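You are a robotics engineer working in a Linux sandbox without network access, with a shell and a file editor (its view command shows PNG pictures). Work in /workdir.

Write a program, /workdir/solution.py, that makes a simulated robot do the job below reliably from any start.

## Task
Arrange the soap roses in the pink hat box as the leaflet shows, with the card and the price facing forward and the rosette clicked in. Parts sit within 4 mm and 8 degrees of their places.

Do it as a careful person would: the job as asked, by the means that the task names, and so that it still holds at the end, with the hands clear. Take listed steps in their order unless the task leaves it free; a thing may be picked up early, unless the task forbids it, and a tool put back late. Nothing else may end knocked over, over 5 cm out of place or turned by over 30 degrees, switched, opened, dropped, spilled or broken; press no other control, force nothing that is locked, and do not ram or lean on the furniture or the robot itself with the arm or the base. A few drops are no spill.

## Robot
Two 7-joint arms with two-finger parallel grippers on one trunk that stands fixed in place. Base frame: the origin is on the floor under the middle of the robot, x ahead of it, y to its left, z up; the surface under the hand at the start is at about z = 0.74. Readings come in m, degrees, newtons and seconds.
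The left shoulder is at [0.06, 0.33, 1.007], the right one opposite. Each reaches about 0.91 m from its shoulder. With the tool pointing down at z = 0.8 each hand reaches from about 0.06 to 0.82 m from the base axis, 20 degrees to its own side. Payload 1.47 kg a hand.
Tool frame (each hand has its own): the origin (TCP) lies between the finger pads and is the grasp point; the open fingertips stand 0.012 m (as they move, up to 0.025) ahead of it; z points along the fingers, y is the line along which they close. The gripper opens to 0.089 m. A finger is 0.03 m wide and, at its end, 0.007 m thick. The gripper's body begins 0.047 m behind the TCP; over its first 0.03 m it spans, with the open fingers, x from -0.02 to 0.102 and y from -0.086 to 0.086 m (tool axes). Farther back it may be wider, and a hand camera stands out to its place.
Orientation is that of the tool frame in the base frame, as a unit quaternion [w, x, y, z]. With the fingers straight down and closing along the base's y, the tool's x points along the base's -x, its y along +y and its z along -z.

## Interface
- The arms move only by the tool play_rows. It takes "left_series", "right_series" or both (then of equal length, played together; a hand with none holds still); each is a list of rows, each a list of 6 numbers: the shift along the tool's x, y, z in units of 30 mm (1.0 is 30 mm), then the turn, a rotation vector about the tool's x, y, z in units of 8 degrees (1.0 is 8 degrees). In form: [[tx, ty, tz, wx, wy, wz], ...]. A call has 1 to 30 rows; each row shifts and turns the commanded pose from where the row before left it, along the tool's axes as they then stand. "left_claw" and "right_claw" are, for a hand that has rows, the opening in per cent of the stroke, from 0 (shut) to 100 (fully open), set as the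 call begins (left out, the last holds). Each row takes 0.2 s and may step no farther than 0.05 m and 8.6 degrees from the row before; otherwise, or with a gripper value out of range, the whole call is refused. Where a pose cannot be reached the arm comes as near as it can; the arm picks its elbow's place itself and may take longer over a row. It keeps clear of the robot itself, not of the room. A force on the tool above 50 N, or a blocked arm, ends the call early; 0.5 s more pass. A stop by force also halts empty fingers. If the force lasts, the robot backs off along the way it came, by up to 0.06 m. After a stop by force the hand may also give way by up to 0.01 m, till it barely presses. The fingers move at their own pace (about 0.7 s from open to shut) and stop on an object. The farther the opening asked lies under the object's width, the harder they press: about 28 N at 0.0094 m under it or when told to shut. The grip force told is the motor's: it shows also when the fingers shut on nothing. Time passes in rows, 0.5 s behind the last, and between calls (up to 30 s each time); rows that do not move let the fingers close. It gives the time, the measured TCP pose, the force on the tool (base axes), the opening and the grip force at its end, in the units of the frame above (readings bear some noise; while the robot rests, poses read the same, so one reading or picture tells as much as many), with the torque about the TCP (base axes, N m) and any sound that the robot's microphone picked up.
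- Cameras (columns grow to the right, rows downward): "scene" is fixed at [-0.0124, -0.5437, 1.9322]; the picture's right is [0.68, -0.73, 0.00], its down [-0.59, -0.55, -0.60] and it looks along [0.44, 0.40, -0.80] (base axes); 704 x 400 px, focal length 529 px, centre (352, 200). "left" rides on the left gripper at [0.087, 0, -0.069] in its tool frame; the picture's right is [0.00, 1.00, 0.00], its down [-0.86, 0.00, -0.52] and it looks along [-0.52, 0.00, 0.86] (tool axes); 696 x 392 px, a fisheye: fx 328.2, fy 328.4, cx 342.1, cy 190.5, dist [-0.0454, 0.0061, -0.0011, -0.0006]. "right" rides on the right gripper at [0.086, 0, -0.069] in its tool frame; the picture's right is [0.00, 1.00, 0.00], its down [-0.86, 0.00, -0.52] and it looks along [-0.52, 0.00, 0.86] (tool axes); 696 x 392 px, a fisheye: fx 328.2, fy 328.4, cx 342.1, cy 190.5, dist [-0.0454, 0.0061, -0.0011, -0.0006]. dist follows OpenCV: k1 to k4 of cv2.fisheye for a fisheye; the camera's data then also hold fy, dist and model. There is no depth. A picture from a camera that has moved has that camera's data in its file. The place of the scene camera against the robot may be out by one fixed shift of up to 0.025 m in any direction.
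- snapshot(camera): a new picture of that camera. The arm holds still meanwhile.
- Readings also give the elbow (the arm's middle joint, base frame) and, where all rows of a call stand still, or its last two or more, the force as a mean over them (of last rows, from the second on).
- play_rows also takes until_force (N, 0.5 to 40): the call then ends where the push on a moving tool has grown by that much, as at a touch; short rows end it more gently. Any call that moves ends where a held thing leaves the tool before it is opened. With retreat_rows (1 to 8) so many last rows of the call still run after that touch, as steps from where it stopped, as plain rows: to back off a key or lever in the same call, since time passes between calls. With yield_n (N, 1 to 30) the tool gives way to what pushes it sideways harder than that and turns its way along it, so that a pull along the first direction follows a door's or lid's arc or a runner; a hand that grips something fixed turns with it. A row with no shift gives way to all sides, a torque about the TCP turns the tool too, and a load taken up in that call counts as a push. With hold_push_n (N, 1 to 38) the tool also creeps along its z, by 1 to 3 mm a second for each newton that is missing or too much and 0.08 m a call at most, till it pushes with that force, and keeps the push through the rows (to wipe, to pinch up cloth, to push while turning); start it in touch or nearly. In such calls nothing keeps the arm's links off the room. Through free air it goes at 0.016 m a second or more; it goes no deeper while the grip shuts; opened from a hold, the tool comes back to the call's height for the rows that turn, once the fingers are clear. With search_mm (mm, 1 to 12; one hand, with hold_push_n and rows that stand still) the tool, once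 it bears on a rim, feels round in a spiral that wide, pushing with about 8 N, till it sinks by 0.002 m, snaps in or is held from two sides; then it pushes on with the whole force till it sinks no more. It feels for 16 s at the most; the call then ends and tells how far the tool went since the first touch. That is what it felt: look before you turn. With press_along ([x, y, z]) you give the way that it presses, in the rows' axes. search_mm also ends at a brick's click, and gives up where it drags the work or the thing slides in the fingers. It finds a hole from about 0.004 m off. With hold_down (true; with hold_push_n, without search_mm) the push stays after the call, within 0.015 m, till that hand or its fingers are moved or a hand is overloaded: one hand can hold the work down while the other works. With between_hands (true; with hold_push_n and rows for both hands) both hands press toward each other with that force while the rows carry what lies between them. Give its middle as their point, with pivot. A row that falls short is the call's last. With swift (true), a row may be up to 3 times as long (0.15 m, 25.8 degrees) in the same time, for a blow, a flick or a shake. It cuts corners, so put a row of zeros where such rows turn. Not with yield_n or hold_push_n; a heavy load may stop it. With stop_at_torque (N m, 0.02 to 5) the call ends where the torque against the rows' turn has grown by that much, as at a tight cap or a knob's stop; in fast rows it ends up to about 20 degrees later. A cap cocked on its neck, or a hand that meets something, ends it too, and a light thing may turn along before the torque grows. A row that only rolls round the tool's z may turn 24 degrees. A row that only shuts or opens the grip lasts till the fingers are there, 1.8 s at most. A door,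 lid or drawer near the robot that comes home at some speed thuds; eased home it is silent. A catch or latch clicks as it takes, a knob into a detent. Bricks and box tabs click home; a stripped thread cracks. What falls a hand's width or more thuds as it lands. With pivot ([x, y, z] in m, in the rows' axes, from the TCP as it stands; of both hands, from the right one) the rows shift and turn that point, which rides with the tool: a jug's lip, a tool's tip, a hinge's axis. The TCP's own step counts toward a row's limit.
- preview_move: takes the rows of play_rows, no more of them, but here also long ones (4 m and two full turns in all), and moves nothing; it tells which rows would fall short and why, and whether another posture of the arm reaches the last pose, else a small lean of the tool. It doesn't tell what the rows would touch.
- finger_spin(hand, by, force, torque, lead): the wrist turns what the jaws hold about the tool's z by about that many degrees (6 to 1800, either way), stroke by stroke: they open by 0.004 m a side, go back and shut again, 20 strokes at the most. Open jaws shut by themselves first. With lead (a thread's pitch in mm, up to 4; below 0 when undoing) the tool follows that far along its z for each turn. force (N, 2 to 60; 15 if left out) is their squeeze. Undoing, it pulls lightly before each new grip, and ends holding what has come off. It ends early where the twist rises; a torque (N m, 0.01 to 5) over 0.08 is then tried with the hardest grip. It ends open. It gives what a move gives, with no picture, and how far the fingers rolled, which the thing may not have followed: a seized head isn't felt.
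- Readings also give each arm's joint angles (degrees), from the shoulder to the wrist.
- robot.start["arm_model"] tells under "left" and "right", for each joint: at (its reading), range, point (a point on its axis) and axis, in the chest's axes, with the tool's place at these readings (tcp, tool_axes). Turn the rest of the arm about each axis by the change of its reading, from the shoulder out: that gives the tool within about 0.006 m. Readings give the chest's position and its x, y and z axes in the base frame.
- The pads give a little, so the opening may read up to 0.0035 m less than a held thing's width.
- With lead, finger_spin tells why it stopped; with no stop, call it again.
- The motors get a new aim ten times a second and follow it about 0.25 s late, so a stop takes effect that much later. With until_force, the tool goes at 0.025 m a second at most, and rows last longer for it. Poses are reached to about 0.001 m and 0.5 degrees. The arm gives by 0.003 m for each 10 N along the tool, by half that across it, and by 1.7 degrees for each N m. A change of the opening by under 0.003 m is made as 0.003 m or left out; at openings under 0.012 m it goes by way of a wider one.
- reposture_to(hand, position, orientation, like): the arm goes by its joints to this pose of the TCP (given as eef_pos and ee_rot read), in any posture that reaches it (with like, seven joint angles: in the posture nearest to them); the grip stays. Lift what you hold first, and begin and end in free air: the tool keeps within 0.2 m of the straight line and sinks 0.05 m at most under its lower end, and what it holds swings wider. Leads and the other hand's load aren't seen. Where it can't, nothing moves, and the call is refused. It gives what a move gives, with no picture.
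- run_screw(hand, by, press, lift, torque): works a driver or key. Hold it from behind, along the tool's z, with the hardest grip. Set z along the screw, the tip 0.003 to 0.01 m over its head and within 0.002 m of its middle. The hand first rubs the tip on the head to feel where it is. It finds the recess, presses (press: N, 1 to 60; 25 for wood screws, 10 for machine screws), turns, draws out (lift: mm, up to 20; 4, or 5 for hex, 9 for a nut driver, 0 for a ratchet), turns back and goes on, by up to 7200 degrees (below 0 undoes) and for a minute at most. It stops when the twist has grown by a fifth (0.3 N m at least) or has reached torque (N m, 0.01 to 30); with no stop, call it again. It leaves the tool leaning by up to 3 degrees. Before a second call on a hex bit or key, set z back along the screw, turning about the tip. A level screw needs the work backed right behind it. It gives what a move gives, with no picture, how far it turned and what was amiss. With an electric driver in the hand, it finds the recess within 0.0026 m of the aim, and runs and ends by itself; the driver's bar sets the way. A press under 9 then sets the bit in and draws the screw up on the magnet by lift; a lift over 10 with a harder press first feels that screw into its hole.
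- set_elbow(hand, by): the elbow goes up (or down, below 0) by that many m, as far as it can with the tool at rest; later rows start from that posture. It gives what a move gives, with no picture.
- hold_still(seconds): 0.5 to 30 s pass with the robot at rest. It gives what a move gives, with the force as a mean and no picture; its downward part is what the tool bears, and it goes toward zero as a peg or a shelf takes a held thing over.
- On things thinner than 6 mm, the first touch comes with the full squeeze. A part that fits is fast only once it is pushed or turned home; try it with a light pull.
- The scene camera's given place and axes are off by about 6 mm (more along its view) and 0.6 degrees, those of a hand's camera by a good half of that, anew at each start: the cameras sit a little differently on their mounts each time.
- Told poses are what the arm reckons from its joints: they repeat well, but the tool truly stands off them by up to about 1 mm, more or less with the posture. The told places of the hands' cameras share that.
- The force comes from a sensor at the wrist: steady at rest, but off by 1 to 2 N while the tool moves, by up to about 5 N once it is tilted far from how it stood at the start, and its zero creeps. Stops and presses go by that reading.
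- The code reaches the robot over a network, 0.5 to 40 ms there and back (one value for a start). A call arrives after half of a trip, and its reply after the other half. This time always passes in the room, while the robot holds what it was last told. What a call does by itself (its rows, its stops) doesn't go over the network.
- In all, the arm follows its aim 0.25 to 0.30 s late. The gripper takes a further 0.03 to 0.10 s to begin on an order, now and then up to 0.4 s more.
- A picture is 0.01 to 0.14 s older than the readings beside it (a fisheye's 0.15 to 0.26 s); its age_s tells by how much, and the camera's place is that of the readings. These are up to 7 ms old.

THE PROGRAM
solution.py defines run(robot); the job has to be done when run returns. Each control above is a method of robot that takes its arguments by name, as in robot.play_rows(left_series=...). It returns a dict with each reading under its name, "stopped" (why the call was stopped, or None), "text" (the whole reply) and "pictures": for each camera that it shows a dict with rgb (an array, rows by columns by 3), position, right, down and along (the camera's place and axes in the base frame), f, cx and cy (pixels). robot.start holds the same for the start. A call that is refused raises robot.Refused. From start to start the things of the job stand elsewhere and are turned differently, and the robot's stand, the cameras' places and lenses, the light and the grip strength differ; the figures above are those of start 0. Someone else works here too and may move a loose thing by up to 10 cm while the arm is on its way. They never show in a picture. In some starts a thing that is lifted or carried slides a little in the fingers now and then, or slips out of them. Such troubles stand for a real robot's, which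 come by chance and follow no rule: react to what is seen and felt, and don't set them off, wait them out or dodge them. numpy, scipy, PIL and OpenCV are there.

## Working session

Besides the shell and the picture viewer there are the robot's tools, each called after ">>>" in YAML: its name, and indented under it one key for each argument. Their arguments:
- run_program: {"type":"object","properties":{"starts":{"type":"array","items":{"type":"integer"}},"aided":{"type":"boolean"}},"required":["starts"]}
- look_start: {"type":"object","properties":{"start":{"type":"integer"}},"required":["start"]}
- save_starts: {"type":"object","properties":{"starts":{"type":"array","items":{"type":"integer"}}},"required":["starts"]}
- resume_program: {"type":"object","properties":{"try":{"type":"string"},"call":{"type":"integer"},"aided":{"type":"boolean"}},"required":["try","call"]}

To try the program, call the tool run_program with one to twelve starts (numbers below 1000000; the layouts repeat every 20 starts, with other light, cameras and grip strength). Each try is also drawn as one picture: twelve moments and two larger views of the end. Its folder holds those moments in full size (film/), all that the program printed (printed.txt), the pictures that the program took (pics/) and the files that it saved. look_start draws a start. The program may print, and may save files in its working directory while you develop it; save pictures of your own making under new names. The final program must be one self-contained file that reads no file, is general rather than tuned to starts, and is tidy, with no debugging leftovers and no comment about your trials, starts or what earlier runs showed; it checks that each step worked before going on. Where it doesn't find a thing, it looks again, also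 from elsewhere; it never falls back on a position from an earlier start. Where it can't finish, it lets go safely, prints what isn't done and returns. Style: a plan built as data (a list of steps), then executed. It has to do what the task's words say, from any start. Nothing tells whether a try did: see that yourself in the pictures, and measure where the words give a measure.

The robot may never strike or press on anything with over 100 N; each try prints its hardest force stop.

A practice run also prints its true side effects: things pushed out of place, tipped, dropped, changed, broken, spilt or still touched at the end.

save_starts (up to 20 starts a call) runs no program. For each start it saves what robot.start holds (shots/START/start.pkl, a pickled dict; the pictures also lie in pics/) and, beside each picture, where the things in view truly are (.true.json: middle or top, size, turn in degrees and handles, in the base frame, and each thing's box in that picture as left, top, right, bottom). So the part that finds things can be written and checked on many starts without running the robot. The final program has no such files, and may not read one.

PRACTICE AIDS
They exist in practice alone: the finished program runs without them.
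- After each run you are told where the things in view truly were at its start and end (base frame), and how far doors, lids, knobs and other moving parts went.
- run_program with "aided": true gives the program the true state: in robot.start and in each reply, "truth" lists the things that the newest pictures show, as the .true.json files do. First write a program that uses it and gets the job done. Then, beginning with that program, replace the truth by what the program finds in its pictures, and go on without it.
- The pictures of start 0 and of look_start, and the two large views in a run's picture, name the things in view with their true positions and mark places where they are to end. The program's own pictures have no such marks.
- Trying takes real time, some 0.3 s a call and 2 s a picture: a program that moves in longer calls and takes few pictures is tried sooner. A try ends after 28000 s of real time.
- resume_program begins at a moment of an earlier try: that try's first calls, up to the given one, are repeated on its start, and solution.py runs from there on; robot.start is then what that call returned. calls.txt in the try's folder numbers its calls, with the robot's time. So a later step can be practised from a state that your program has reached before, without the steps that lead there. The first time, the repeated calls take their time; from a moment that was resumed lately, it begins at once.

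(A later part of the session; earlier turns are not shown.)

```bash
cd /workdir; cat src/70_job.py
```

```text
# ---------------------------------------------------------------- the job

# Where the left camera stands to look over the bench, and how far it looks back; the right one mirrors it.
SURVEY = [(0.47, 0.41, 0.34), (0.58, 0.46, 0), (0.77, 0.40, 0), (0.75, 0.13, 0), (0.57, 0.18, 0), (0.43, 0.11, 0.22)]
FINDERS = {
    'rose': find_roses,
    'rosette': lambda pictures, colour: find_rosette(pictures),
    'card': lambda pictures, colour: find_sheets(pictures, 'card', TABLE + 0.105, 0.056),
    'price': lambda pictures, colour: find_sheets(pictures, 'price', TABLE + 0.065, 0.042),
}
# How far a found thing may be off, along and about its own axes.
LYING_SLACK = {'rose': [0.004, 0.004, 0.004, 0.1, 0.1, 0], 'rosette': [0.004, 0.004, 0.004, 0.2, 0.2, 0.2],
               'card': [0.001, 0.002, 0.002, 0.04, 0.02, 0.02], 'price': [0.001, 0.002, 0.002, 0.04, 0.02, 0.02]}
STANDING_SLACK = {'rose': [0.004, 0.004, 0.001, 0.02, 0.02, 0], 'rosette': LYING_SLACK['rosette'],
                  'card': [0.003, 0.003, 0.001, 0.03, 0.03, 0.08], 'price': [0.003, 0.003, 0.001, 0.03, 0.03, 0.08]}
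# How far a held thing may be off, along and about the tool's axes, by the part that is held.
HELD_SLACK = {'stem': [0.002, 0.0015, 0.002, 0.02, 0.04, 0.02], 'post': [0.003, 0.0015, 0.003, 0.02, 0.12, 0.02],
              'head': [0.002, 0.0007, 0.002, 0.06, 0.1, 0], 'rim': [0.003, 0.0005, 0.003, 0.01, 0.1, 0.05],
              'faces': [0.002, 0.0012, 0.002, 0.012, 0.05, 0.005], 'plate': [0.002, 0.0004, 0.002, 0.004, 0.05, 0.004]}
# A seated thing has play about this point on its z axis, by so much, and may show so far from its seat.
PLAY = {'rose': (0, [0.001, 0.001, 0.001, 0, 0, 0], 0.014), 'rosette': (0, [0.0005, 0.0005, 0.002, 0.05, 0.05, 0.25], 0.012),
        'price': (0.045, [0.0005, 0.0005, 0.001, 0.03, 0.03, 0.03], 0.007), 'card': (0.085, [0.001, 0.001, 0.001, 0.05, 0.05, 0.1], 0.01)}
# Where an opening is felt for, round the place where it is seen.
SEARCH = np.r_[[0 * Z], ring(1, 6)[[0, 3, 1, 4, 2, 5]]]
# The axis that points down when a thing is laid on the bench.
RESTS = {'riser': -Z, 'rose': X, 'rosette': X, 'price': X, 'card': X}


@dataclass
class Transfer:
    thing: Thing
    arm: Arm
    grip: Grip
    move: Move
    cost: float


class Job:
    def __init__(self, robot, places):
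        self.scene, self.places = Scene(), places
        self.arms = left, right = Arm(robot, 'left', self.scene), Arm(robot, 'right', self.scene)
        left.other, right.other = right, left
        self.box, self.snapped, self.troubles, self.rounds = None, False, [], 0

    @property
    def holder(self):
        return next((arm for arm in self.arms if arm.load), None)

    @property
    def seated_riser(self):
        return next((thing for thing in self.scene.things if thing.kind == 'riser' and thing.place), None)

    def thing(self, kind):
        return next((thing for thing in self.scene.things if thing.kind == kind), None)

    def filling(self, place):
        return next((thing for thing in self.scene.things if thing.place is place), None)

    def seat_of(self, place):
        return self.thing(place.base).pose @ place.pose

    def troubles_with(self, thing):
        """How often picking something up has failed where this thing is."""
        return sum(norm(spot - thing.at) < 0.025 for spot in self.troubles)

    def nearest_arm(self, point):
        return self.arms[0 if point[1] > 0 else 1]

    # ---- looking

    def survey(self):
        pictures = []
        for arm in self.arms:
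            arm.claw(0.0)
            arm.other.park()
            own = []
            for x, y, back in SURVEY:
                arm.go(frame([x, y * arm.side, 1.09], axes(-Z - back * X, -Y)) @ inverse(CAMERA))
                own.append(arm.look())
            if arm.camera.wood is None:
                learn_wood(arm.camera, own)
            pictures += own
        if self.box is None:
            pose = find_box(pictures)
            if pose is None:
                raise Mishap('the box is not in sight')
            seen = np.array([self.calibrate(arm, pose) for arm in self.arms[::-1]])
            if norm(seen[0] - seen[1]) > 0.006:
                raise Mishap('the box moved while the cameras were set')
            for arm, at in zip(self.arms[::-1], seen):
                arm.correct(np.r_[seen.mean(0)[:2], FOAM] - at)
            if (pose := find_box(pictures)) is None:
                raise Mishap('the box is not in sight')
            self.box = Thing('box', pose)
            self.scene.things = [self.box]
        else:
            self.track_box(sorted(pictures, key=lambda picture: norm(picture.eye - self.box.at))[:4])
        if self.take_stock(pictures, 0.3):
            self.take_stock(pictures + self.look_round(), 0.2, SHEETS)
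        self.scene.learn_heights(pictures)

    def look_round(self):
        """Pictures of the bench all round the box's foot, each time from other places."""
        self.rounds += 1
        pictures = []
        for outward in ring(1, 8, first=17 * self.rounds):
            foot = np.r_[self.box.at[:2], TABLE + 0.02] + (BOX_RADIUS + 0.03) * outward
            arm = self.nearest_arm(outward)
            with suppress(Mishap):
                arm.other.park()
                pictures.append(arm.view(foot, [-Z - 0.7 * outward], distance=0.22))
        return pictures

    def calibrate(self, arm, box):
        """Shows the box's holes to the hand's camera from sides and turns that differ as much as may be."""
        arm.other.park()
        ways, tools = vantages()
        tools = shifted(tools, box[:3, 3] - 0.23 * ways)[ways[:, 2] < -0.8]
        costs, pictures = np.zeros(len(tools)), []
        for _ in range(5):
            arm.attain(lambda: arm.choose(tools[:, None], costs, [(arm.balls(), 0.02)]), 'look')
            pictures.append(arm.look())
            costs += 6 * np.exp(-(apart(tools, arm.pose) / 50) ** 2)
        if (seen := calibrate(arm.camera, pictures, box)) is None:
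            raise Mishap('the box moved while the cameras were set')
        return seen

    def take_stock(self, pictures, least, fallen=()):
        """Lists the loose things that are still needed, sheets also where they may have fallen; gives what is not found."""
        things = self.scene.things = [thing for thing in self.scene.things if thing.place or thing is self.box]
        if not self.thing('riser') and (pose := find_riser(pictures, self.box.pose)) is not None:
            things.append(Thing('riser', pose))
        needed = [(place.kind, place.colour) for place in self.places if not self.filling(place) and place.kind != 'riser']
        top = self.box.at + (0.05 if any(thing.kind == 'rose' for thing in things) else RIM) * Z
        screened = [picture.behind(top) for picture in pictures]
        found = [thing for kind, colour in dict.fromkeys(needed) for thing in FINDERS[kind](screened, colour)]
        found += [thing for kind in fallen if (kind, '') in needed for thing in find_lying_sheets(screened, kind)]
        self.scene.boards = find_boards(pictures, [thing for thing in found if thing.upright and thing.score > 0.35])
        for thing in found:
            if thing.upright and self.scene.level(thing.at) == TABLE or thing.at[0] > 0.87 or abs(thing.at[1]) > 0.54:
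                thing.score /= 2
            thing.score *= 0.8 ** min(self.troubles_with(thing), 3)
        for thing in sorted(found, key=lambda thing: -thing.score):
            middle = thing.solids[0].pose[:3, 3]
            room = 0.03 if thing.kind in SHEETS and thing.upright else 0.012
            taken = any(other.solids[0].distance(np.r_[middle[:2], other.solids[0].pose[2, 3]]) < (room if other is self.box else 0.012)
                        for other in things)
            if (thing.kind, thing.colour) in needed and not taken and thing.score > least:
                needed.remove((thing.kind, thing.colour))
                things.append(thing)
        if (rosette := self.thing('rosette')) and not rosette.place:
            self.orient(rosette, nearest_views(screened, rosette.at, 4))
        return needed

    def orient(self, rosette, pictures):
        """Finds the way that the pin of the lying rosette points."""
        middle = rosette.solids[0].pose[:3, 3]
        sight = Sight(rosette.coats, pictures, rosette.pose, step=0.0008)
        starts = [frame(middle, axes(way, -Z)) @ frame(-SOLIDS['rosette'][0].pose[:3, 3]) for way in ring(1, 8)]
        poses = np.array([sight.fit(pose, [0.003] * 3 + [0.3] * 3, shifted(pose, middle - pose[:3, 3]), 12) for pose in starts])
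        rosette.pose = poses[sight.score(poses).argmax()]

    def locate(self, thing, pictures):
        """Measures a thing that is about where it was thought to be."""
        holder = self.holder if thing.held else None
        if thing.kind == 'riser':
            pose, count = fit_ring(pictures, INNER_HOLES, thing.pose, [0.01, 0.01, 0.005, 0.05, 0.05, 0.2])
            found = count >= 6
        else:
            sight = Sight(thing.coats, pictures, thing.pose)
            slack = HELD_SLACK[thing.held] if holder else STANDING_SLACK[thing.kind] if thing.upright else LYING_SLACK[thing.kind]
            pose = sight.fit(thing.pose, slack, holder.pads if holder else None)
            match = sight.match(pose)
            if thing.kind in SHEETS and not holder:
                match = match[:, :1]
            found = match.mean(0).min() > (0.3 if thing.held == 'head' else 0.45) and match[-1].max() > 0.3
        if not found:
            raise Mishap(f'the {thing.name} is not where it was expected')
        thing.pose = pose
        if holder:
            holder.hold(thing, holder.grip)

    def measure_box(self, pictures):
        """The box's pose by its open holes, and how many of the holes in sight bear that out and how many do not."""
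        holes, riser = OUTER_HOLES, self.seated_riser
        sightings = [(picture, find_holes(picture, self.box.at + 0.014 * Z, 0.11)) for picture in pictures]
        if riser:
            holes = np.r_[holes, carry(inverse(self.box.pose) @ riser.pose, np.r_[INNER_HOLES, [TUBE * Z]])]
            sightings += [(picture, find_holes(picture, riser.at + TUBE * Z, 0.02, 'paper')) for picture in pictures]
        level = shifted(self.box.pose, (FOAM - self.box.at[2]) * Z)
        pose, count = fit_holes(sightings, holes, level, np.array([0.002, 0.002, 0.0003, 0, 0, 0.005]))
        return pose, count, sum(len(pixels) for _, pixels in sightings) - count

    def align(self, pictures):
        """Corrects the place of the box and all in it; tells whether the pictures show it there."""
        pose, agree, disagree = self.measure_box(pictures)
        if agree > disagree:
            self.move_box(pose)
        return agree > disagree

    def register(self, picture):
        """Corrects a picture's place by the box's holes, so that what it shows is measured from the box."""
        pose, agree, disagree = self.measure_box([picture])
        if agree > disagree + 1:
            picture.told = self.box.pose @ inverse(pose) @ picture.told
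        return picture

    def track_box(self, pictures):
        """Finds the box after it may have been shifted and turned: roughly by its colours, then by its holes."""
        before, step, swings = self.box.pose, 0.004, np.arange(-42, 43, 3)
        placed = [thing for thing in self.scene.things if thing.place]
        roses = [thing for thing in placed if thing.kind == 'rose']
        marks = [(rose.colour, rose.at + ring(0.014, 6, 0.03)) for rose in roses]
        marks += [('satin', thing.solids[0].pose[:3, 3] + ring(0.006, 8)) for thing in placed if thing.kind == 'rosette']
        marks += [('box', carry(before, POCKET_TOP))]
        for foam in (ring(0.088, 20), ring(0.045, 10, RISER_HEIGHT * bool(self.seated_riser))):
            marks += [('foam', np.array([point for point in carry(before, foam) if all(norm((point - rose.at)[:2]) > 0.035 for rose in roses)]))]
        shifts, scores = level_grid(0, 0.26, step), -0.01 * np.abs(swings)[:, None, None]
        for colour, points in [mark for mark in marks if len(mark[1])]:
            shade = vote(pictures, colour, shifts + np.r_[self.box.at[:2], points[0, 2]])
            scores = scores + np.array([gather(shade, (points - self.box.at) @ turn(Z, swing).T, step) for swing in swings])
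        k, i, j = np.unravel_index((scores * (norm(shifts) < 0.13)).argmax(), scores.shape)
        pose = frame(self.box.at + shifts[i, j], turn(Z, swings[k]) @ before[:3, :3])
        fitted = fit_ring(pictures, OUTER_HOLES, pose, [0.01, 0.01, 0.0005, 0, 0, 0.1], 0.02)[0]
        if all(thing.kind == 'riser' for thing in placed):
            fitted = box_front(pictures, fitted)
        for trial in (fitted, pose, before):
            self.move_box(trial)
            if self.align(pictures):
                return True
        return False

    def find_box_again(self, arm):
        arm.other.park()
        for _ in range(2):
            if self.track_box([arm.view(self.box.at, [-Z + 0.25 * side * Y], distance=0.27) for side in (1, -1)]):
                return
        raise Mishap('the box is not in sight')

    def move_box(self, pose):
        change = pose @ inverse(self.box.pose)
        for thing in self.scene.things:
            if thing.place or thing is self.box:
                thing.pose = change @ thing.pose

    # ---- planning

    def plan_take(self, arm, thing, grip):
        """The best way in to the thing and up again: hover, near, grip, lifted."""
        held = bool(thing.held)
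        tools = (thing.pose @ grip.rolls[:, None] @ grip.holds).reshape(-1, 4, 4)
        costs = np.tile(grip.costs, len(grip.rolls)) + (0 if held else (angle(tools[:, :3, 2], -Z) / 35) ** 2)
        paths = np.stack([tools @ frame(-0.055 * Z), tools @ frame(-0.025 * Z), tools, shifted(tools, (0 if held else 0.05) * Z)], 1)
        spheres = gripper_balls(grip.opened)
        needs = [(spheres, 0.008), (spheres, 0.0005), (spheres, 0.0005), (spheres, -0.01)]
        return arm.choose(paths, costs, needs, ignore=[] if held else [arm.other])

    def plan_put(self, arm, place, hold):
        """The best way down to the place for a thing with this hold: hover, let go."""
        seating = place.seating
        tools = self.seat_of(place) @ spins(seating.turns) @ hold
        paths = np.stack([shifted(tools, seating.hover * Z), shifted(tools, max(seating.drop, 0) * Z)], 1)
        spheres = gripper_balls(LAST_GRIPS[place.kind].loose)
        return arm.choose(paths, np.zeros(len(tools)), [(spheres, 0.012), (spheres, -0.001)], ignore=[arm.other])

    def last_grip(self, arm, place):
        """The grip by which this arm can put a thing in the place; each hold bears the cost of that."""
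        grip = LAST_GRIPS[place.kind]
        puts = [self.plan_put(arm, place, hold) for hold in grip.holds]
        return replace(grip, costs=grip.costs + [put.cost if put else np.inf for put in puts])
< truncated lines 271-409 >
..., unlike=pictures[0]))
        arm.other.park()
        return pictures

    def feel_in(self, arm, place, tool):
        """Lowers the held thing to where the tool has it seated, unless it comes to bear on the opening's rim."""
        seating = place.seating
        arm.slide(shifted(tool, (seating.meets + 0.005) * Z), guard=4)
        arm.aim, unloaded = arm.pose, arm.force
        arm.probe(shifted(tool, seating.inside * Z), guard=seating.force)
        if arm.touched or (arm.force - unloaded)[2] > 2:
            arm.slide(shifted(tool, (seating.meets + 0.005) * Z))
            return False
        short = arm.probe(shifted(tool, seating.drop * Z))
        if short > 0.003 - min(seating.drop, 0):
            arm.probe(shifted(arm.aim, -short * Z), guard=7)
        if seating.rest:
            arm.probe(shifted(arm.aim, -seating.rest * unit(self.seat_of(place)[:3, 2] * [1, 1, 0])))
        return True

    def seat(self, arm, place):
        """Lowers the held thing into its place and lets go. What gives in the fingers is measured anew after a miss."""
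        thing, searched = arm.load, False
        for attempt, swing in enumerate((0, 35, -35, 0)):
            arm.other.park()
            move = arm.attain(lambda: self.plan_put(arm, place, inverse(arm.held_at)), f'put the {thing.name} in')
            pictures = [] if thing.kind == 'riser' else self.inspect(arm, swing)
            searched = not self.align([arm.look()]) and not searched
            if searched:
                self.find_box_again(arm.other)
                continue
            if pictures:
                self.locate(thing, [self.register(picture) for picture in pictures])
            tool = self.seat_of(place) @ spins(place.seating.turns)[move.option] @ inverse(arm.held_at)
            offsets = SEARCH if thing.kind in ('riser', 'rosette') else (SEARCH[:1], SEARCH[:1], SEARCH[:4], SEARCH[4:])[attempt]
            if any(self.feel_in(arm, place, shifted(tool, place.seating.search * offset)) for offset in offsets):
                arm.let_go()
                thing.pose, thing.place = self.seat_of(place), place
                arm.slide(shifted(arm.aim, 0.06 * Z))
                return thing
            arm.slide(shifted(tool, place.seating.hover * Z))
        raise Mishap(f'the {thing.name} does not go in')

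    def shows(self, thing, pictures):
        """Whether the pictures show the thing in its place."""
        if not self.align(pictures) and len(pictures) > 1:
            self.track_box(pictures)
        if thing.kind == 'riser':
            thing.pose, count = fit_ring(pictures, INNER_HOLES, thing.pose, [0.01, 0.01, 0.005, 0.05, 0.05, 0.2])
            seated = count >= 6 and norm(thing.at - self.seat_of(thing.place)[:3, 3]) < 0.004 and angle(thing.pose[:3, 2], Z) < 3
            level = frame(np.r_[thing.at[:2], self.box.at[2] + RISER_HEIGHT], turn(Z, azimuth(thing.pose[:3, 0])))
            thing.pose = fit_ring(pictures, INNER_HOLES, level, [0.01, 0.01, 0, 0, 0, 0.2])[0]
            return seated
        seat, (pivot, slack, within) = self.seat_of(thing.place), PLAY[thing.kind]
        sight = Sight(thing.coats, pictures, seat)
        pose = sight.fit(seat, slack, seat @ frame(pivot * Z))
        if thing.kind == 'rosette':
            thing.pose = pose
        return sight.match(pose).max(0).min() > 0.55 and norm(pose[:3, 3] - seat[:3, 3]) < within

    def verify(self, arm, thing):
        """Checks that the thing stays in its place; a doubt is settled by closer looks."""
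        if thing.kind == 'rose' and self.shows(thing, [arm.look()]):
            return
        ahead = -self.box.pose[:3, 0] * {'price': 0.7, 'card': 0.35}.get(thing.kind, 0.1)
        aside = self.box.pose[:3, 1]
        for swing in (0.35, 0.15):
            if self.shows(thing, [arm.view(thing.at, [ahead + side * swing * aside - Z], ignore=[thing], distance=0.18) for side in (1, -1)]):
                return
        self.scene.forget(thing)
        raise Mishap(f'the {thing.name} is not in its place')

    def put(self, place):
        arm = self.fetch(place)
        arm.heard = ''
        thing = self.seat(arm, place)
        self.snapped |= thing.kind == 'rosette' and 'snap' in arm.heard
        self.verify(arm, thing)

    def click_in(self):
        """Takes the loose rosette by its post, turns it to the front and pushes it down till it snaps."""
        def plan(arm):
            tools, seated = rosette.pose @ BY_POST.holds, self.seat_of(IN_SOCKET) @ BY_POST.holds
            paths = np.stack([shifted(tools, 0.05 * Z), tools, seated], 1)
            return arm.choose(paths, BY_POST.costs, [(gripper_balls(BY_POST.opened), 0.0005)] * 3, ignore=[rosette, self.box, arm.other])

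        if self.snapped:
            return
        if not (rosette := self.filling(IN_SOCKET)):
            raise Mishap('the rosette is not in its socket')
        arm = min(self.arms, key=lambda arm: (not plan(arm), norm(arm.pose[:3, 3] - rosette.at)))
        arm.other.park()
        self.verify(arm, rosette)
        arm.attain(lambda: plan(arm), 'press the rosette')
        arm.claw(BY_POST.opened)
        if not self.align([arm.look()]):
            raise Mishap('the box is not where it was expected')
        move, arm.heard = arm.attain(lambda: plan(arm), 'press the rosette'), ''
        with self.gripping(arm, BY_POST, move.poses[1]):
            arm.slide(shifted(move.poses[2], 0.003 * Z), guard=6)
            for force in (8, 15, 22, 29):
                if 'snap' not in arm.heard:
                    arm.probe(shifted(move.poses[2], -0.001 * force * Z), guard=force)
        self.snapped = 'snap' in arm.heard
        self.verify(arm, rosette)
        if not self.snapped:
            raise Mishap('the rosette does not click in')

    @contextmanager
    def gripping(self, arm, grip, tool):
        """Goes down to a part of the box, grips it for a while and goes up again."""
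        try:
            if arm.slide(tool, guard=4) > 0.003:
                raise Mishap(f'the fingers met something at the {grip.part}')
            arm.claw(grip.shut)
            if not grip.feels[0] < arm.width < grip.feels[1]:
                raise Mishap(f'the fingers missed the {grip.part}')
            yield
        finally:
            arm.load = None
            arm.claw(grip.loose)
            arm.slide(shifted(arm.aim, 0.06 * Z))

    # ---- the box's turn, and mending

    def face_box(self):
        """Turns the box by its key if its front does not face the robot."""
        def swing():
            return wrap(180 - azimuth(self.box.pose[:3, 0]))

        if abs(swing()) > 25:
            self.turn_box(swing())
        if abs(swing()) > 25:
            raise Mishap('the box still faces away')

    def turn_box(self, swing):
        """Lifts the box a little by its key and turns it on the spot."""
        def plan():
            tools = (box.pose @ BY_KEY.rolls[:, None] @ BY_KEY.holds).reshape(-1, 4, 4)
            ways = [np.array([frame(box.at + 0.01 * Z, turn(Z, share * by)) @ frame(-box.at) for share in np.linspace(0, 1, 7)])
                    for by in (swing, swing - 360 * np.sign(swing))]
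            paths = np.concatenate([np.concatenate([shifted(tools, 0.06 * Z)[:, None], tools[:, None], way @ tools[:, None]], 1) for way in ways])
            costs = np.concatenate([np.tile(BY_KEY.costs, len(BY_KEY.rolls)) + extra for extra in (0, 1)])
            return arm.choose(paths, costs, [(gripper_balls(BY_KEY.opened), 0.005)] * paths.shape[1], ignore=[box])

        box, arm = self.box, self.nearest_arm(self.box.at)
        self.find_box_again(arm)
        arm.attain(plan, 'turn the box')
        arm.claw(BY_KEY.opened)
        if not self.align([arm.look()]):
            raise Mishap('the box is not where it was expected')
        move = arm.attain(plan, 'turn the box')
        try:
            with self.gripping(arm, BY_KEY, move.poses[1]):
                arm.hold(box, BY_KEY)
                for pose in move.poses[2:]:
                    arm.slide(pose)
                arm.slide(shifted(arm.aim, -0.011 * Z), guard=5)
        finally:
            box.pose = frame(np.r_[box.at[:2], FOAM], turn(Z, azimuth(box.pose[:3, 0])))
        pose = find_box([arm.view(box.at, [-Z + 0.4 * side * Y], distance=0.22) for side in (1, -1)])
        if pose is None:
            raise Mishap('the box is not in sight')
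        box.pose = pose

    def plan_set_down(self, arm):
        """A way to lay the held thing low on a free part of the bench: hover, just above it."""
        thing, spheres = arm.load, arm.balls()
        spots = grid(np.arange(0.3, 0.6, 0.03), np.arange(-0.48, 0.5, 0.04), [TABLE + 0.07])
        costs = 100 * (0.07 - self.scene.distance(spots, [thing])) + 2 * norm(spots - [0.36, 0.2 * arm.side, TABLE])
        spots, costs = spots[np.argsort(costs)[:8]] * [1, 1, 0], np.sort(costs)[:8]
        tools = slants(55)
        lows = carry(tools, spheres[:, :3])[..., 2] - spheres[:, 3] - RACKS * (spheres[:, 2] < -0.03)
        tools = shifted(tools, (TABLE + 0.004 - lows.min(1))[:, None] * Z)
        middles = (tools @ arm.held_at @ SOLIDS[thing.kind][0].pose)[:, :3, 3]
        rests = (middles[:, 2] - TABLE) / 0.008 + (angle((tools @ arm.held_at)[:, :3, :3] @ RESTS[thing.kind], -Z) / 30) ** 2 * (thing.kind != 'rose')
        tools = np.concatenate([shifted(tools, spot - middles * [1, 1, 0]) for spot in spots])
        paths = np.stack([shifted(tools, 0.07 * Z), tools], 1)
        return arm.choose(paths, (costs[:, None] + rests).ravel(), [(spheres, 0.012), (spheres, 0.0)])

    def set_down(self, arm):
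        with suppress(Mishap):
            arm.other.park()
        move = arm.attain(lambda: self.plan_set_down(arm), f'set the {arm.load.name} down')
        arm.slide(shifted(move.poses[1], -0.002 * Z), guard=4)
        arm.let_go()
        arm.slide(arm.aim @ frame(-0.05 * Z))

    def shove(self, thing):
        """Pushes a thing that lies too close to others toward free room with the shut fingers."""
        def plan(arm, way):
            line = middle + np.array([-0.042 * way + 0.06 * Z, -0.042 * way, 0 * way, 0.035 * way, 0.02 * way + 0.06 * Z])
            paths = np.stack([shifted(tools, point) for point in line], 1)
            costs = np.where(arm.clearance(paths[:, 1], spheres) > 0.001, angle(tools[:, :3, 2], -Z) / 30, np.inf)
            return arm.choose(paths, costs, [(spheres, 0.002)] * len(line), ignore=[thing, arm.other])

        middle, spheres, tools = thing.solids[0].pose[:3, 3], gripper_balls(0), slants(43) @ frame(-(reach(0) - 0.006) * Z)
        self.troubles.append(thing.at.copy())
        ways = sorted(ring(1, 24), key=lambda way: -self.scene.distance(middle + 0.04 * Z + [0.03 * way, 0.07 * way], [thing]).sum())
        arms = [self.nearest_arm(middle), self.nearest_arm(middle).other]
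        arm, way = next(((arm, way) for way in ways for arm in arms if plan(arm, way)), (arms[0], ways[0]))
        arm.other.park()
        arm.claw(0.0)
        move = arm.attain(lambda: plan(arm, way), f'push the {thing.name} aside')
        if arm.slide(move.poses[1], guard=4) < 0.01:
            arm.slide(move.poses[3], guard=4, pace=0.003)
        arm.slide(shifted(arm.aim, move.poses[4][:3, 3] - move.poses[3][:3, 3]), guard=6)

    def drag(self, arm, sheet, way, swing):
        """Presses on the sheet and takes it along the way, or a part of it, while turning it."""
        def course(share):
            shares = np.linspace(0, share, 30)
            points = np.column_stack([np.interp(shares * length, lengths, column) for column in way.T])
            return np.array([frame(point + 0.004 * Z, turn(Z, swing * part)) for point, part in zip(points, shares)])

        lengths = np.r_[0, np.cumsum(norm(np.diff(way, axis=0)) + 1e-6)]
        length = min(lengths[-1], 0.13)
        courses = np.concatenate([course(share)[None] @ PRESSES[:, None] for share in (1, 0.5, 0.25)])
        paths = np.concatenate([shifted(courses[:, :1], 0.06 * Z), courses[:, [0, 7, 14, 22, 29]]], 1)
        costs = np.concatenate([np.repeat(np.abs(PRESS_LEANS) / 30, 12) + extra for extra in (0, 3, 6)])
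        needs = [(gripper_balls(PRESS_WIDTH), least) for least in [0.01] + [0.001] * 5]
        poses = courses[arm.attain(lambda: arm.choose(paths, costs, needs, ignore=[sheet]), f'slide the {sheet.name}').option]
        arm.claw(PRESS_WIDTH)
        arm.slide(shifted(poses[0], (sheet.at[2] + 0.008 - way[0, 2]) * Z), guard=4)
        if not arm.touched:
            arm.probe(shifted(poses[0], -0.01 * Z), guard=3)
        poses = shifted(poses, (arm.pose[2, 3] - poses[0, 2, 3]) * Z)
        arm.play(poses, hold_push_n=4, press_along=(-Z @ poses[0, :3, :3]).tolist())
        sheet.pose = poses[-1] @ inverse(poses[0]) @ sheet.pose
        arm.slide(shifted(arm.pose, 0.05 * Z))

    def slide_out(self, sheet):
        """Drags a sheet that has fallen till its top stands out over the bench's edge, beside the robot's platform."""
        arm, goal, slant = self.arms[1], np.array([self.scene.edge + 0.012, -0.495, TABLE]), 10
        arm.other.park()
        for _ in range(14):
            pictures = [arm.view(sheet.at, ring(0.5, 12) - Z, ignore=[sheet], distance=0.2)]
            pictures.append(arm.view(sheet.at, ring(0.5, 12) - Z, ignore=[sheet], distance=0.2, unlike=pictures[0]))
            found = find_lying_sheets([picture.behind(self.box.at + RIM * Z) for picture in pictures], sheet.kind)
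            found = [other for other in found if other.score > 0.2 and norm(other.at - sheet.at) < 0.16]
            if not found:
                self.troubles.append(sheet.at.copy())
                raise Mishap(f'the {sheet.name} is not where it was expected')
            sheet.pose = max(found, key=lambda other: other.score).pose
            if self.plan_take(arm, sheet, LAST_GRIPS[sheet.kind]):
                return
            start = carry(sheet.pose, PRESS_POINTS[sheet.kind])
            start[2] = self.scene.level(start)
            swing = wrap(slant - azimuth(sheet.pose[:3, 2]))
            if norm(goal - start) < 0.08 and abs(swing) < 25:
                self.drag(arm, sheet, np.array([start, goal]), swing)
            else:
                self.drag(arm, sheet, self.scene.way(start, goal + 0.055 * heading(30), [sheet]), np.clip(swing, -60, 60))
        raise Mishap(f'the {sheet.name} does not come to the edge')

    def recover(self, place):
        """Gets to know again where everything is. A held thing is kept for another try; a sheet is not laid flat."""
        arm = self.holder
        if arm and place and place.takes(arm.load) and arm.load.retries < (TRIES if arm.load.kind in SHEETS else 1):
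            arm.load.retries += 1
            self.find_box_again(arm.other)
            return
        if arm:
            self.set_down(arm)
        self.survey()

    def finish(self):
        if self.holder:
            self.set_down(self.holder)
        for arm in self.arms:
            arm.park()
```

```bash
cd /workdir; sed -n 205,350p src/70_job.py
```

```text
            picture.told = self.box.pose @ inverse(pose) @ picture.told
        return picture

    def track_box(self, pictures):
        """Finds the box after it may have been shifted and turned: roughly by its colours, then by its holes."""
        before, step, swings = self.box.pose, 0.004, np.arange(-42, 43, 3)
        placed = [thing for thing in self.scene.things if thing.place]
        roses = [thing for thing in placed if thing.kind == 'rose']
        marks = [(rose.colour, rose.at + ring(0.014, 6, 0.03)) for rose in roses]
        marks += [('satin', thing.solids[0].pose[:3, 3] + ring(0.006, 8)) for thing in placed if thing.kind == 'rosette']
        marks += [('box', carry(before, POCKET_TOP))]
        for foam in (ring(0.088, 20), ring(0.045, 10, RISER_HEIGHT * bool(self.seated_riser))):
            marks += [('foam', np.array([point for point in carry(before, foam) if all(norm((point - rose.at)[:2]) > 0.035 for rose in roses)]))]
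        shifts, scores = level_grid(0, 0.26, step), -0.01 * np.abs(swings)[:, None, None]
        for colour, points in [mark for mark in marks if len(mark[1])]:
            shade = vote(pictures, colour, shifts + np.r_[self.box.at[:2], points[0, 2]])
            scores = scores + np.array([gather(shade, (points - self.box.at) @ turn(Z, swing).T, step) for swing in swings])
        k, i, j = np.unravel_index((scores * (norm(shifts) < 0.13)).argmax(), scores.shape)
        pose = frame(self.box.at + shifts[i, j], turn(Z, swings[k]) @ before[:3, :3])
        fitted = fit_ring(pictures, OUTER_HOLES, pose, [0.01, 0.01, 0.0005, 0, 0, 0.1], 0.02)[0]
        if all(thing.kind == 'riser' for thing in placed):
            fitted = box_front(pictures, fitted)
        for trial in (fitted, pose, before):
            self.move_box(trial)
            if self.align(pictures):
                return True
        return False

    def find_box_again(self, arm):
        arm.other.park()
        for _ in range(2):
            if self.track_box([arm.view(self.box.at, [-Z + 0.25 * side * Y], distance=0.27) for side in (1, -1)]):
                return
        raise Mishap('the box is not in sight')

    def move_box(self, pose):
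        change = pose @ inverse(self.box.pose)
        for thing in self.scene.things:
            if thing.place or thing is self.box:
                thing.pose = change @ thing.pose

    # ---- planning

    def plan_take(self, arm, thing, grip):
        """The best way in to the thing and up again: hover, near, grip, lifted."""
        held = bool(thing.held)
        tools = (thing.pose @ grip.rolls[:, None] @ grip.holds).reshape(-1, 4, 4)
        costs = np.tile(grip.costs, len(grip.rolls)) + (0 if held else (angle(tools[:, :3, 2], -Z) / 35) ** 2)
        paths = np.stack([tools @ frame(-0.055 * Z), tools @ frame(-0.025 * Z), tools, shifted(tools, (0 if held else 0.05) * Z)], 1)
        spheres = gripper_balls(grip.opened)
        needs = [(spheres, 0.008), (spheres, 0.0005), (spheres, 0.0005), (spheres, -0.01)]
        return arm.choose(paths, costs, needs, ignore=[] if held else [arm.other])

    def plan_put(self, arm, place, hold):
        """The best way down to the place for a thing with this hold: hover, let go."""
        seating = place.seating
        tools = self.seat_of(place) @ spins(seating.turns) @ hold
        paths = np.stack([shifted(tools, seating.hover * Z), shifted(tools, max(seating.drop, 0) * Z)], 1)
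        spheres = gripper_balls(LAST_GRIPS[place.kind].loose)
        return arm.choose(paths, np.zeros(len(tools)), [(spheres, 0.012), (spheres, -0.001)], ignore=[arm.other])

    def last_grip(self, arm, place):
        """The grip by which this arm can put a thing in the place; each hold bears the cost of that."""
        grip = LAST_GRIPS[place.kind]
        puts = [self.plan_put(arm, place, hold) for hold in grip.holds]
        return replace(grip, costs=grip.costs + [put.cost if put else np.inf for put in puts])

    def plan_transfer(self, place, things):
        """Which thing goes to the place, by which hands and with which grips."""
        lasts, plans = {arm: self.last_grip(arm, place) for arm in self.arms}, []
        for thing in things:
            troubles = self.troubles_with(thing)
            for arm in self.arms:
                ways = [(lasts[arm], 4 * troubles + (0 if thing.upright else 5))]
                if not thing.upright:
                    ways += [(grip, 4 * troubles + 1 + lasts[arm.other].costs.min()) for grip in FIRST_GRIPS.get(thing.kind, [])]
                    ways += [(grip, 2 * troubles + 10) for grip in ASIDE_GRIPS.get(thing.kind, [])]
                for grip, more in ways:
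                    if more < min([np.inf] + [plan.cost for plan in plans]) and (move := self.plan_take(arm, thing, grip)):
                        plans.append(Transfer(thing, arm, grip, move, move.cost + more))
            if any(plan.cost < 5 for plan in plans):
                break
        return min(plans, key=lambda plan: plan.cost, default=None)

    # ---- picking up

    def side_views(self, arm, thing, move, count):
        """Pictures from beside the line of sight that the hand will have when it hovers over the thing."""
        hover = move.poses[0]
        sight = unit(thing.at - carry(hover, CAMERA[:3, 3]))
        wishes = [sight + side * 0.8 * hover[:3, 1] for side in (1, -1)]
        return [arm.view(thing.at, some, move, [thing]) for some in ([wishes] if count == 1 else [wishes[:1], wishes[1:]])]

    def close_on(self, arm, thing, grip):
        """Goes in to the measured thing and shuts the fingers."""
        move = arm.attain(lambda: self.plan_take(arm, thing, grip), f'grip the {thing.name}')
        arm.claw(grip.opened)
        if arm.slide(move.poses[2], guard=4) > 0.003 and arm.slide(move.poses[2], guard=4) > 0.003:
            arm.slide(move.poses[0])
            arm.barred.append(move.poses[0])
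            raise Mishap(f'the fingers met something at the {thing.name}')
        arm.claw(grip.shut)
        if not grip.feels[0] < arm.width < grip.feels[1]:
            arm.claw(grip.opened)
            arm.slide(move.poses[0])
            raise Mishap(f'the fingers missed the {thing.name}')
        if grip.sits is not None:
            thing.pose = arm.pose @ inverse(grip.sits[move.option % len(grip.sits)])
        arm.hold(thing, grip)
        return move

    def pick_up(self, arm, thing, grip, move):
        """Measures the thing from the side and from above, grips it and lifts it."""
        arm.other.park()
        pictures = self.side_views(arm, thing, move, 1 if thing.kind == 'rose' else 2)
        if thing.kind == 'rosette' and not thing.upright:
            self.orient(thing, pictures)
        arm.attain(lambda: self.plan_take(arm, thing, grip), f'grip the {thing.name}')
        arm.claw(grip.opened)
        self.locate(thing, pictures + [arm.look()])
        arm.slide(self.close_on(arm, thing, grip).poses[3])

    def fetch(self, place):
        """Gets a thing for the place into a hand that can put it in."""
        if not self.holder:
            things = [thing for thing in self.scene.things if place.takes(thing) and not thing.place]
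            if not things:
                raise Mishap('it is not in sight')
            things.sort(key=lambda thing: (not thing.upright, norm(thing.at - self.box.at)))
            if place.kind in SHEETS and not things[0].upright:
                self.slide_out(things[0])
            plan = self.plan_transfer(place, things)
            if plan is None and place.kind in ASIDE_GRIPS and not things[-1].upright:
                self.shove(min((thing for thing in things if not thing.upright), key=self.troubles_with))
                raise Mishap('it lay where no grip gets at it and was pushed aside')
            if plan is None:
                raise Mishap('no hand can bring it there')
            self.troubles.append(plan.thing.at.copy())
            self.pick_up(plan.arm, plan.thing, plan.grip, plan.move)
            self.troubles.pop()
            if any(plan.grip is grip for grip in ASIDE_GRIPS.get(place.kind, [])):
                self.set_down(plan.arm)
                raise Mishap(f'the {plan.thing.name} lay badly and was moved to a free spot')
        if self.holder.load.held != LAST_GRIPS[place.kind].part:
            self.hand_over(self.holder, self.last_grip(self.holder.other, place))
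        return self.holder
```

```bash
cd /workdir; cat src/50_arm.py
```

```text
# ---------------------------------------------------------------- the arms

class Mishap(Exception):
    """Something went wrong that looking again and another try may mend."""


class NoWay(Mishap):
    """An arm cannot get to a pose."""


def gripper_balls(width):
    pad, tip = width / 2, reach(width)
    finger = np.r_[balls(0.0035, [-0.0125, -0.004, 0.004, 0.0125], [pad + 0.0035], [tip - 0.0035, tip - 0.011]),
                   balls(0.0065, [-0.0095, 0, 0.0095], [pad + 0.0065], tip - np.array([0.018, 0.028, 0.038])),
                   balls(0.012, [0], [pad + 0.014], [tip - 0.05]), balls(0.012, [0], [pad + 0.04], [tip - 0.07])]
    return np.r_[finger, finger * [1, -1, 1, 1], balls(0.028, [0], [-0.028, 0, 0.028], [-0.075]),
                 balls(0.022, [0.055, 0.092], [0], [-0.08]), balls(0.025, [-0.038], [0], [-0.1]),
                 balls(0.043, [0], [0], [-0.12, -0.16, -0.2, -0.24])]


@cache
def vantages():
    """Directions to look along, and for each the tool's pose with the camera at the origin."""
    ways = np.concatenate([unit(ring(np.sin(a), n, -np.cos(a))) for a, n in zip(np.radians([0, 17, 33, 48, 63, 80]), [1, 6, 12, 12, 12, 12])])
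    aimed = frame(R=turn(X, -10)) @ inverse(CAMERA)
    return np.repeat(ways, 12, 0), np.concatenate([frame(R=axes(way, Y + 0.1 * X)) @ spins(12) @ aimed for way in ways])


def slants(count):
    """Turns of the tool with its fingers along each of so many of the steepest of those directions."""
    return np.concatenate([frame(R=axes(way, Y + 0.1 * X)) @ spins(12) for way in vantages()[0][:12 * count:12]])


@dataclass
class Move:
    """A way for the tool: its poses, the joint angles at the first, how awkward it is and which option it was."""
    poses: np.ndarray
    q: np.ndarray
    cost: float
    option: int


class Arm:
    def __init__(self, robot, name, scene):
        self.robot, self.name, self.scene = robot, name, scene
        self.side = 1 if name == 'left' else -1
        self.kinematics = Kinematics(robot.start['arm_model'][name], np.array(robot.start['chest position']))
        self.camera = Camera()
        self.other = self.load = self.held_at = self.grip = None
        self.heard, self.touched, self.barred, self.trail = '', False, [], []
        self.read(robot.start)
        self.aim, self.asked = self.pose, STROKE
        self.rest = frame([0.3, 0.44 * self.side, 1.08], axes(-Z, X))
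        # The robot's own parts that may be in the way: its platform, the camera's pole and the other arm's column.
        self.trunk = [block((-0.5, 0.16), (-0.46, 0.46), (0, TABLE)), Solid(frame([-0.09, 0, 1.3]), (0.12, 0.7)),
                      Solid(frame([0.06, -0.33 * self.side, 0.9]), (0.17, 0.2))]

    @property
    def pads(self):
        return self.pose @ frame((reach(self.width) - 0.008) * Z)

    def read(self, reply):
        w, *v = reply[self.name + '_ee_rot']
        self.pose = frame(reply[self.name + '_eef_pos'] + self.camera.shift, Rotation.from_quat([*v, w]).as_matrix())
        self.q = np.radians(reply[self.name + '_joint angles'])
        self.width, self.force = reply[self.name + '_grip_width'], np.array(reply[self.name + '_wrist_force'])
        self.heard += str(reply.get('heard') or '')
        if self.load:
            self.load.pose = self.pose @ self.held_at

    def correct(self, shift):
        """From now on this much is added to the arm's told positions."""
        self.aim = self.pose = shifted(self.pose, shift - self.camera.shift)
        self.camera.shift = shift

    def note(self, reply):
        """Takes in the reply to a call; gives why the call was stopped, if it was."""
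        stopped = reply.get('stopped') or ''
        for arm in (self.other, self):
            arm.read(reply)
        for arm in (self, self.other):
            if arm.load and ('left the tool' in stopped or arm.width < arm.grip.feels[0]):
                self.aim = self.pose
                raise Mishap(f'the {arm.lose().name} slipped out of the fingers')
        return stopped

    @contextmanager
    def as_if(self, move):
        """Lets plans be made as if the arm stood where the move begins."""
        def stand(pose, q):
            self.pose, self.q, self.load.pose = pose, q, pose @ self.held_at

        real = self.pose, self.q
        stand(move.poses[0], move.q)
        yield
        stand(*real)

    def hold(self, thing, grip):
        self.load, self.grip, self.held_at, thing.held = thing, grip, inverse(self.pose) @ thing.pose, grip.part

    def lose(self):
        thing, self.load = self.load, None
        thing.held = ''
        self.scene.forget(thing)
        return thing

    # ---- clearance

    def balls(self):
        """Spheres that fill the gripper and its load, in the tool frame."""
        load = [part.balls(self.held_at) for part in SOLIDS[self.load.kind]] if self.load else []
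        return np.concatenate([gripper_balls(self.width), *load])

    def links(self, q):
        """Points in the elbow's housing and along the forearm."""
        _, directions, joints = self.kinematics.forward(q)
        share = np.linspace(0, 1, 7)[:, None]
        elbow = joints[:, None, 3] + directions[:, None, 3] * [[-0.055], [0.055]]
        return np.concatenate([joints[:, None, 2], elbow, joints[:, None, 3] * (1 - share) + joints[:, None, 4] * share, joints[:, None, 6]], 1)

    def distance(self, points, ignore=()):
        """How far the points are from the bench's things, the trunk and the other arm."""
        flat, other = points.reshape(-1, 3), self.other
        spheres = np.r_[carry_balls(other.pose, gripper_balls(other.width)), np.c_[other.links(other.q[None])[0], [0.055] * 11]]
        gaps = self.scene.distance(flat, (*ignore, self.load))
        near = np.flatnonzero(flat[:, 0] < 0.3)
        gaps[near] = np.min([gaps[near]] + [part.distance(flat[near]) for part in self.trunk], 0)
        near = np.flatnonzero(cdist(flat, spheres[::8, :3]).min(1) < (0 if other in ignore else 0.25))
        gaps[near] = np.minimum(gaps[near], (cdist(flat[near], spheres[:, :3]) - spheres[:, 3]).min(1, initial=1))
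        return gaps.reshape(points.shape[:-1])

    def clearance(self, poses, spheres, ignore=()):
        """The room round the spheres at each pose; the gripper's bulk also stays above the wooden racks."""
        points = carry(poses, spheres[:, :3])
        over_racks = np.where((spheres[:, 2] < -0.03) & (points[..., 0] > 0.22), points[..., 2] - TABLE - RACKS, np.inf)
        return (np.minimum(self.distance(points, ignore), over_racks) - spheres[:, 3]).min(1)

    def link_clearance(self, q, ignore=()):
        return self.distance(self.links(q), ignore).min(1) - 0.05

    # ---- planning

    def choose(self, paths, costs, needs, near=None, ignore=()):
        """The least awkward of the paths that the arm can follow; needs gives each pose's spheres and least clearance."""
        near = self.q if near is None else near
        for pose in self.barred:
            costs = costs + 5 * ((norm(paths[:, 0, :3, 3] - pose[:3, 3]) < 0.04) & (apart(paths[:, 0], pose) < 25))
        order = np.argsort(costs)[:min(700, np.isfinite(costs).sum())]
        if not len(order):
            return None
        room = np.min([self.clearance(paths[order, k], spheres, ignore) - least for k, (spheres, least) in enumerate(needs)], 0)
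        costs = costs.copy()
        costs[order] += 1.5 * ramp(room, 0.008, 0)
        order = sorted(order[room > 0], key=costs.__getitem__)
        best = None
        for batch in (order[k:k + 60] for k in range(0, len(order), 60)):
            if best and best.cost < costs[batch[0]] + 0.6:
                break
            first, reached = self.kinematics.solve(paths[batch, 0])
            batch, first = np.array(batch)[reached], first[reached]
            if not len(batch):
                continue
            q, strain = first, 0
            for poses in paths[batch].swapaxes(0, 1):
                q, reached = self.kinematics.follow(poses, q, steps=8)
                ends = ramp(np.minimum(q - self.kinematics.low, self.kinematics.high - q), 0.3, 0).sum(1)
                strain = np.maximum(strain, np.where(reached & (self.link_clearance(q, ignore) > 0.005), ends, np.inf))
            total = costs[batch] + strain + 0.15 * np.abs(first - near).max(1) + 0.3 * np.abs(first[:, 2])
            k = total.argmin()
            if total[k] < (best.cost if best else np.inf):
                best = Move(paths[batch[k]], first[k], total[k], batch[k])
        return best

    def sweep(self, start, end):
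        """The joint angles and the tool's poses on the straight way between two postures."""
        q = np.linspace(start, end, 3 + int(np.abs(end - start).max() / 0.06))
        return q, self.kinematics.forward(q)[0]

    def route(self, goal):
        """The shortest list of postures that leads to the goal through free air."""
        spheres = self.balls()

        def room(start, end):
            q, poses = self.sweep(start, end)
            return np.minimum(self.clearance(poses, spheres), self.link_clearance(q) + 0.01)

        def above(q):
            pose = self.kinematics.forward(q[None])[0][0]
            back = unit((self.kinematics.shoulder - pose[:3, 3]) * [1, 1, 0])
            away = unit((pose[:3, 3] - self.other.pose[:3, 3]) * [1, 1, 0])
            lifts = [0.06 * Z, 0.14 * Z, 0.08 * Z + 0.06 * back, 0.16 * Z + 0.12 * back, -0.1 * pose[:3, 2],
                     0.1 * self.side * Y, 0.08 * away + 0.02 * Z]
            raised, reached = self.kinematics.follow(np.array([shifted(pose, lift) for lift in lifts]), np.tile(q, (len(lifts), 1)))
            return [[]] + [[q] for q in raised[reached]]

        least = min(0.018, room(self.q, self.q)[0] - 0.001, room(goal, goal)[0] - 0.001)
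        if room(self.q, goal).min() > least:
            return [goal]
        between = self.kinematics.solve([shifted(self.rest, [0.05, -self.side * y, 0.04]) for y in (0, 0.2)])[0]
        between[:, 6] = (self.q[6] + goal[6]) / 2
        ways = [[self.q, *a, *b, *c, goal] for a, b, c in itertools.product(above(self.q), [[], *between[:, None]], above(goal))]
        ways += [[self.q, *self.trail[:k + 1], goal] for k in range(len(self.trail))]
        clear = {}
        for way in sorted(ways[1:], key=lambda way: (norm(np.diff(way, axis=0)) + 0.2).sum()):
            for leg in zip(way, way[1:]):
                key = np.r_[leg].tobytes()
                if key not in clear:
                    clear[key] = room(*leg).min() > least
                if not clear[key]:
                    break
            else:
                return way[1:]
        return None

    # ---- moving

    def play(self, poses, guard=None, **options):
        """Takes the tool through the poses, a row each and till a touch if guarded; gives why it was stopped, if it was."""
        for part in np.array_split(poses, -(-len(poses) // 30)):
            steps = inverse(np.r_[[self.aim], part[:-1]]) @ part
            rows = np.c_[steps[:, :3, 3] / 0.03, np.degrees(Rotation.from_matrix(steps[:, :3, :3]).as_rotvec()) / 8]
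            options |= {'until_force': guard} if guard else {}
            stopped = self.note(self.robot.play_rows(**{self.name + '_series': rows.tolist()}, **options))
            # Rows start from the commanded pose. The measured one stands for it, unless the tool may be pressing on something.
            self.aim = part[-1] if guard and not stopped else self.pose
            if stopped:
                break
        self.touched = bool(stopped)
        return stopped

    def reposture(self, pose, q):
        x, y, z, w = Rotation.from_matrix(pose[:3, :3]).as_quat().tolist()
        stopped = self.note(self.robot.reposture_to(hand=self.name, position=(pose[:3, 3] - self.camera.shift).tolist(),
                                                    orientation=[w, x, y, z], like=np.degrees(q).tolist()))
        self.aim = self.pose
        return stopped

    def swing(self, goal, pose=None):
        """Goes straight by the joints, in short pieces and by rows where that is refused; tells whether it kept to that way."""
        self.trail = [self.q, *self.trail[:5]]
        q, poses = self.sweep(self.q, goal)
        rows = np.max([norm(np.diff(poses[:, :3, 3], axis=0)) / 0.04, apart(poses[1:], poses[:-1]) / 7,
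                       np.abs(np.diff(q, axis=0)).max(1) / 0.12], 0)
        rows = np.r_[0, np.cumsum(rows + 1e-6)]
        shares = np.interp(np.linspace(0, rows[-1], 2 + int(rows[-1]))[1:], rows, np.linspace(0, 1, len(q)))
        q = self.q + shares[:, None] * (goal - self.q)
        poses = self.kinematics.forward(q)[0]
        poses[-1] = poses[-1] if pose is None else pose
        for piece in np.array_split(np.arange(len(q)), -(-len(q) // 11)):
            try:
                stopped = self.reposture(poses[piece[-1]], q[piece[-1]])
            except self.robot.Refused:
                stopped = self.play(poses[piece])
            if stopped:
                raise Mishap(f'the {self.name} arm was stopped on its way: {stopped}')
            if np.abs(self.q - q[piece[-1]]).max() > 0.7 or norm(self.pose[:3, 3] - poses[piece[-1], :3, 3]) > 0.006:
                return False
        return apart(self.pose, poses[-1]) < 3

    def travel(self, move):
        """Takes the tool through free air to where the move begins."""
        pose = move.poses[0]
        if norm(pose[:3, 3] - self.aim[:3, 3]) < 0.025 and apart(pose, self.aim) < 15 and np.abs(move.q - self.q).max() < 1:
            self.slide(pose)
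            return
        self.barred.append(pose)
        for _ in range(2):
            if not (way := self.route(move.q)):
                break
            if all(self.swing(q, pose if q is way[-1] else None) for q in way):
                self.barred.pop()
                return
        raise NoWay(f'the {self.name} arm found no free way')

    def attain(self, plan, purpose):
        """Goes to where the planned move begins; plans anew if there is no way to there."""
        for _ in range(6):
            if move := plan():
                with suppress(NoWay):
                    self.travel(move)
                    return move
        raise Mishap(f'the {self.name} hand has no room to {purpose}')

    def go(self, pose):
        q, reached = self.kinematics.solve(pose)
        if not reached[0]:
            raise Mishap(f'the {self.name} arm cannot reach a pose')
        self.travel(Move(pose[None], q[0], 0, 0))

    def park(self):
        if norm(self.pose[:3, 3] - self.rest[:3, 3]) > 0.01:
            self.go(self.rest)

    def slide(self, target, guard=None, pace=0.025):
        """Moves the tool straight, so far a row and till a touch if guarded; gives how far short of the target it ends."""
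        step = inverse(self.aim) @ target
        step = np.r_[step[:3, 3], Rotation.from_matrix(step[:3, :3]).as_rotvec()]
        count = min(1 + int(max(norm(step[:3]) / pace, np.degrees(norm(step[3:])) / 7)), 30)
        self.play(self.aim @ nudges(np.linspace(0, 1, count + 1)[1:, None] * step), guard)
        return norm(self.pose[:3, 3] - target[:3, 3])

    def probe(self, target, guard=5.0):
        """Slides so slowly that a touch does not shift the load in the fingers."""
        return self.slide(target, guard, pace=0.001)

    def claw(self, width):
        if width != self.asked:
            self.asked = width
            self.note(self.robot.play_rows(**{self.name + '_series': [[0] * 6], self.name + '_claw': 100 * width / STROKE}))

    def let_go(self):
        thing, self.load = self.load, None
        if thing is not self.other.load:
            thing.held = ''
        if self.width > self.asked + 0.012:
            # A squeezed thing would jump if it were set free at once.
            self.claw(self.width - 0.004)
        self.claw(self.grip.loose)

    def look(self):
        self.note(self.robot.hold_still(seconds=0.5))
        return Picture(self.robot.snapshot(camera=self.name)['pictures'][self.name], self.camera, self.width)

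    def view(self, target, wishes, like=None, ignore=(), distance=0.17, unlike=None):
        """A picture of the target, taken as nearly along one of the wished directions as may be, and unlike a given picture."""
        pose, q = (like.poses[0], like.q) if like else (self.pose, self.q)
        ways, tools = vantages()
        ranges = np.repeat([distance, distance + 0.05], len(ways))
        ways = np.r_[ways, ways]
        tools = shifted(np.r_[tools, tools], target - ranges[:, None] * ways)
        hidden = self.distance(target - np.arange(0.035, 0.15, 0.012)[:, None] * ways[:, None], ignore).min(1)
        costs = (angle(ways[:, None], np.array(wishes)).min(1) / 22) ** 2 + apart(tools, pose) / 100 \
            + 10 * (ranges - distance) + 3 * ramp(hidden, 0.012, 0) + np.maximum(-tools[:, 0, 2], 0)
        if unlike:
            costs += 10 * ramp(angle(ways, target - unlike.eye), 42, 25)
        if norm(self.other.pose[:3, 3] - target) < 0.15:
            wrists = tools[:, 1, 3] - 0.2 * tools[:, 1, 2]
            costs += 4 * ramp(self.side * (wrists - target[1]), 0.1, -0.02)
        self.attain(lambda: self.choose(tools[:, None], costs, [(self.balls(), 0.015)], q), 'look')
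        return self.look()
```

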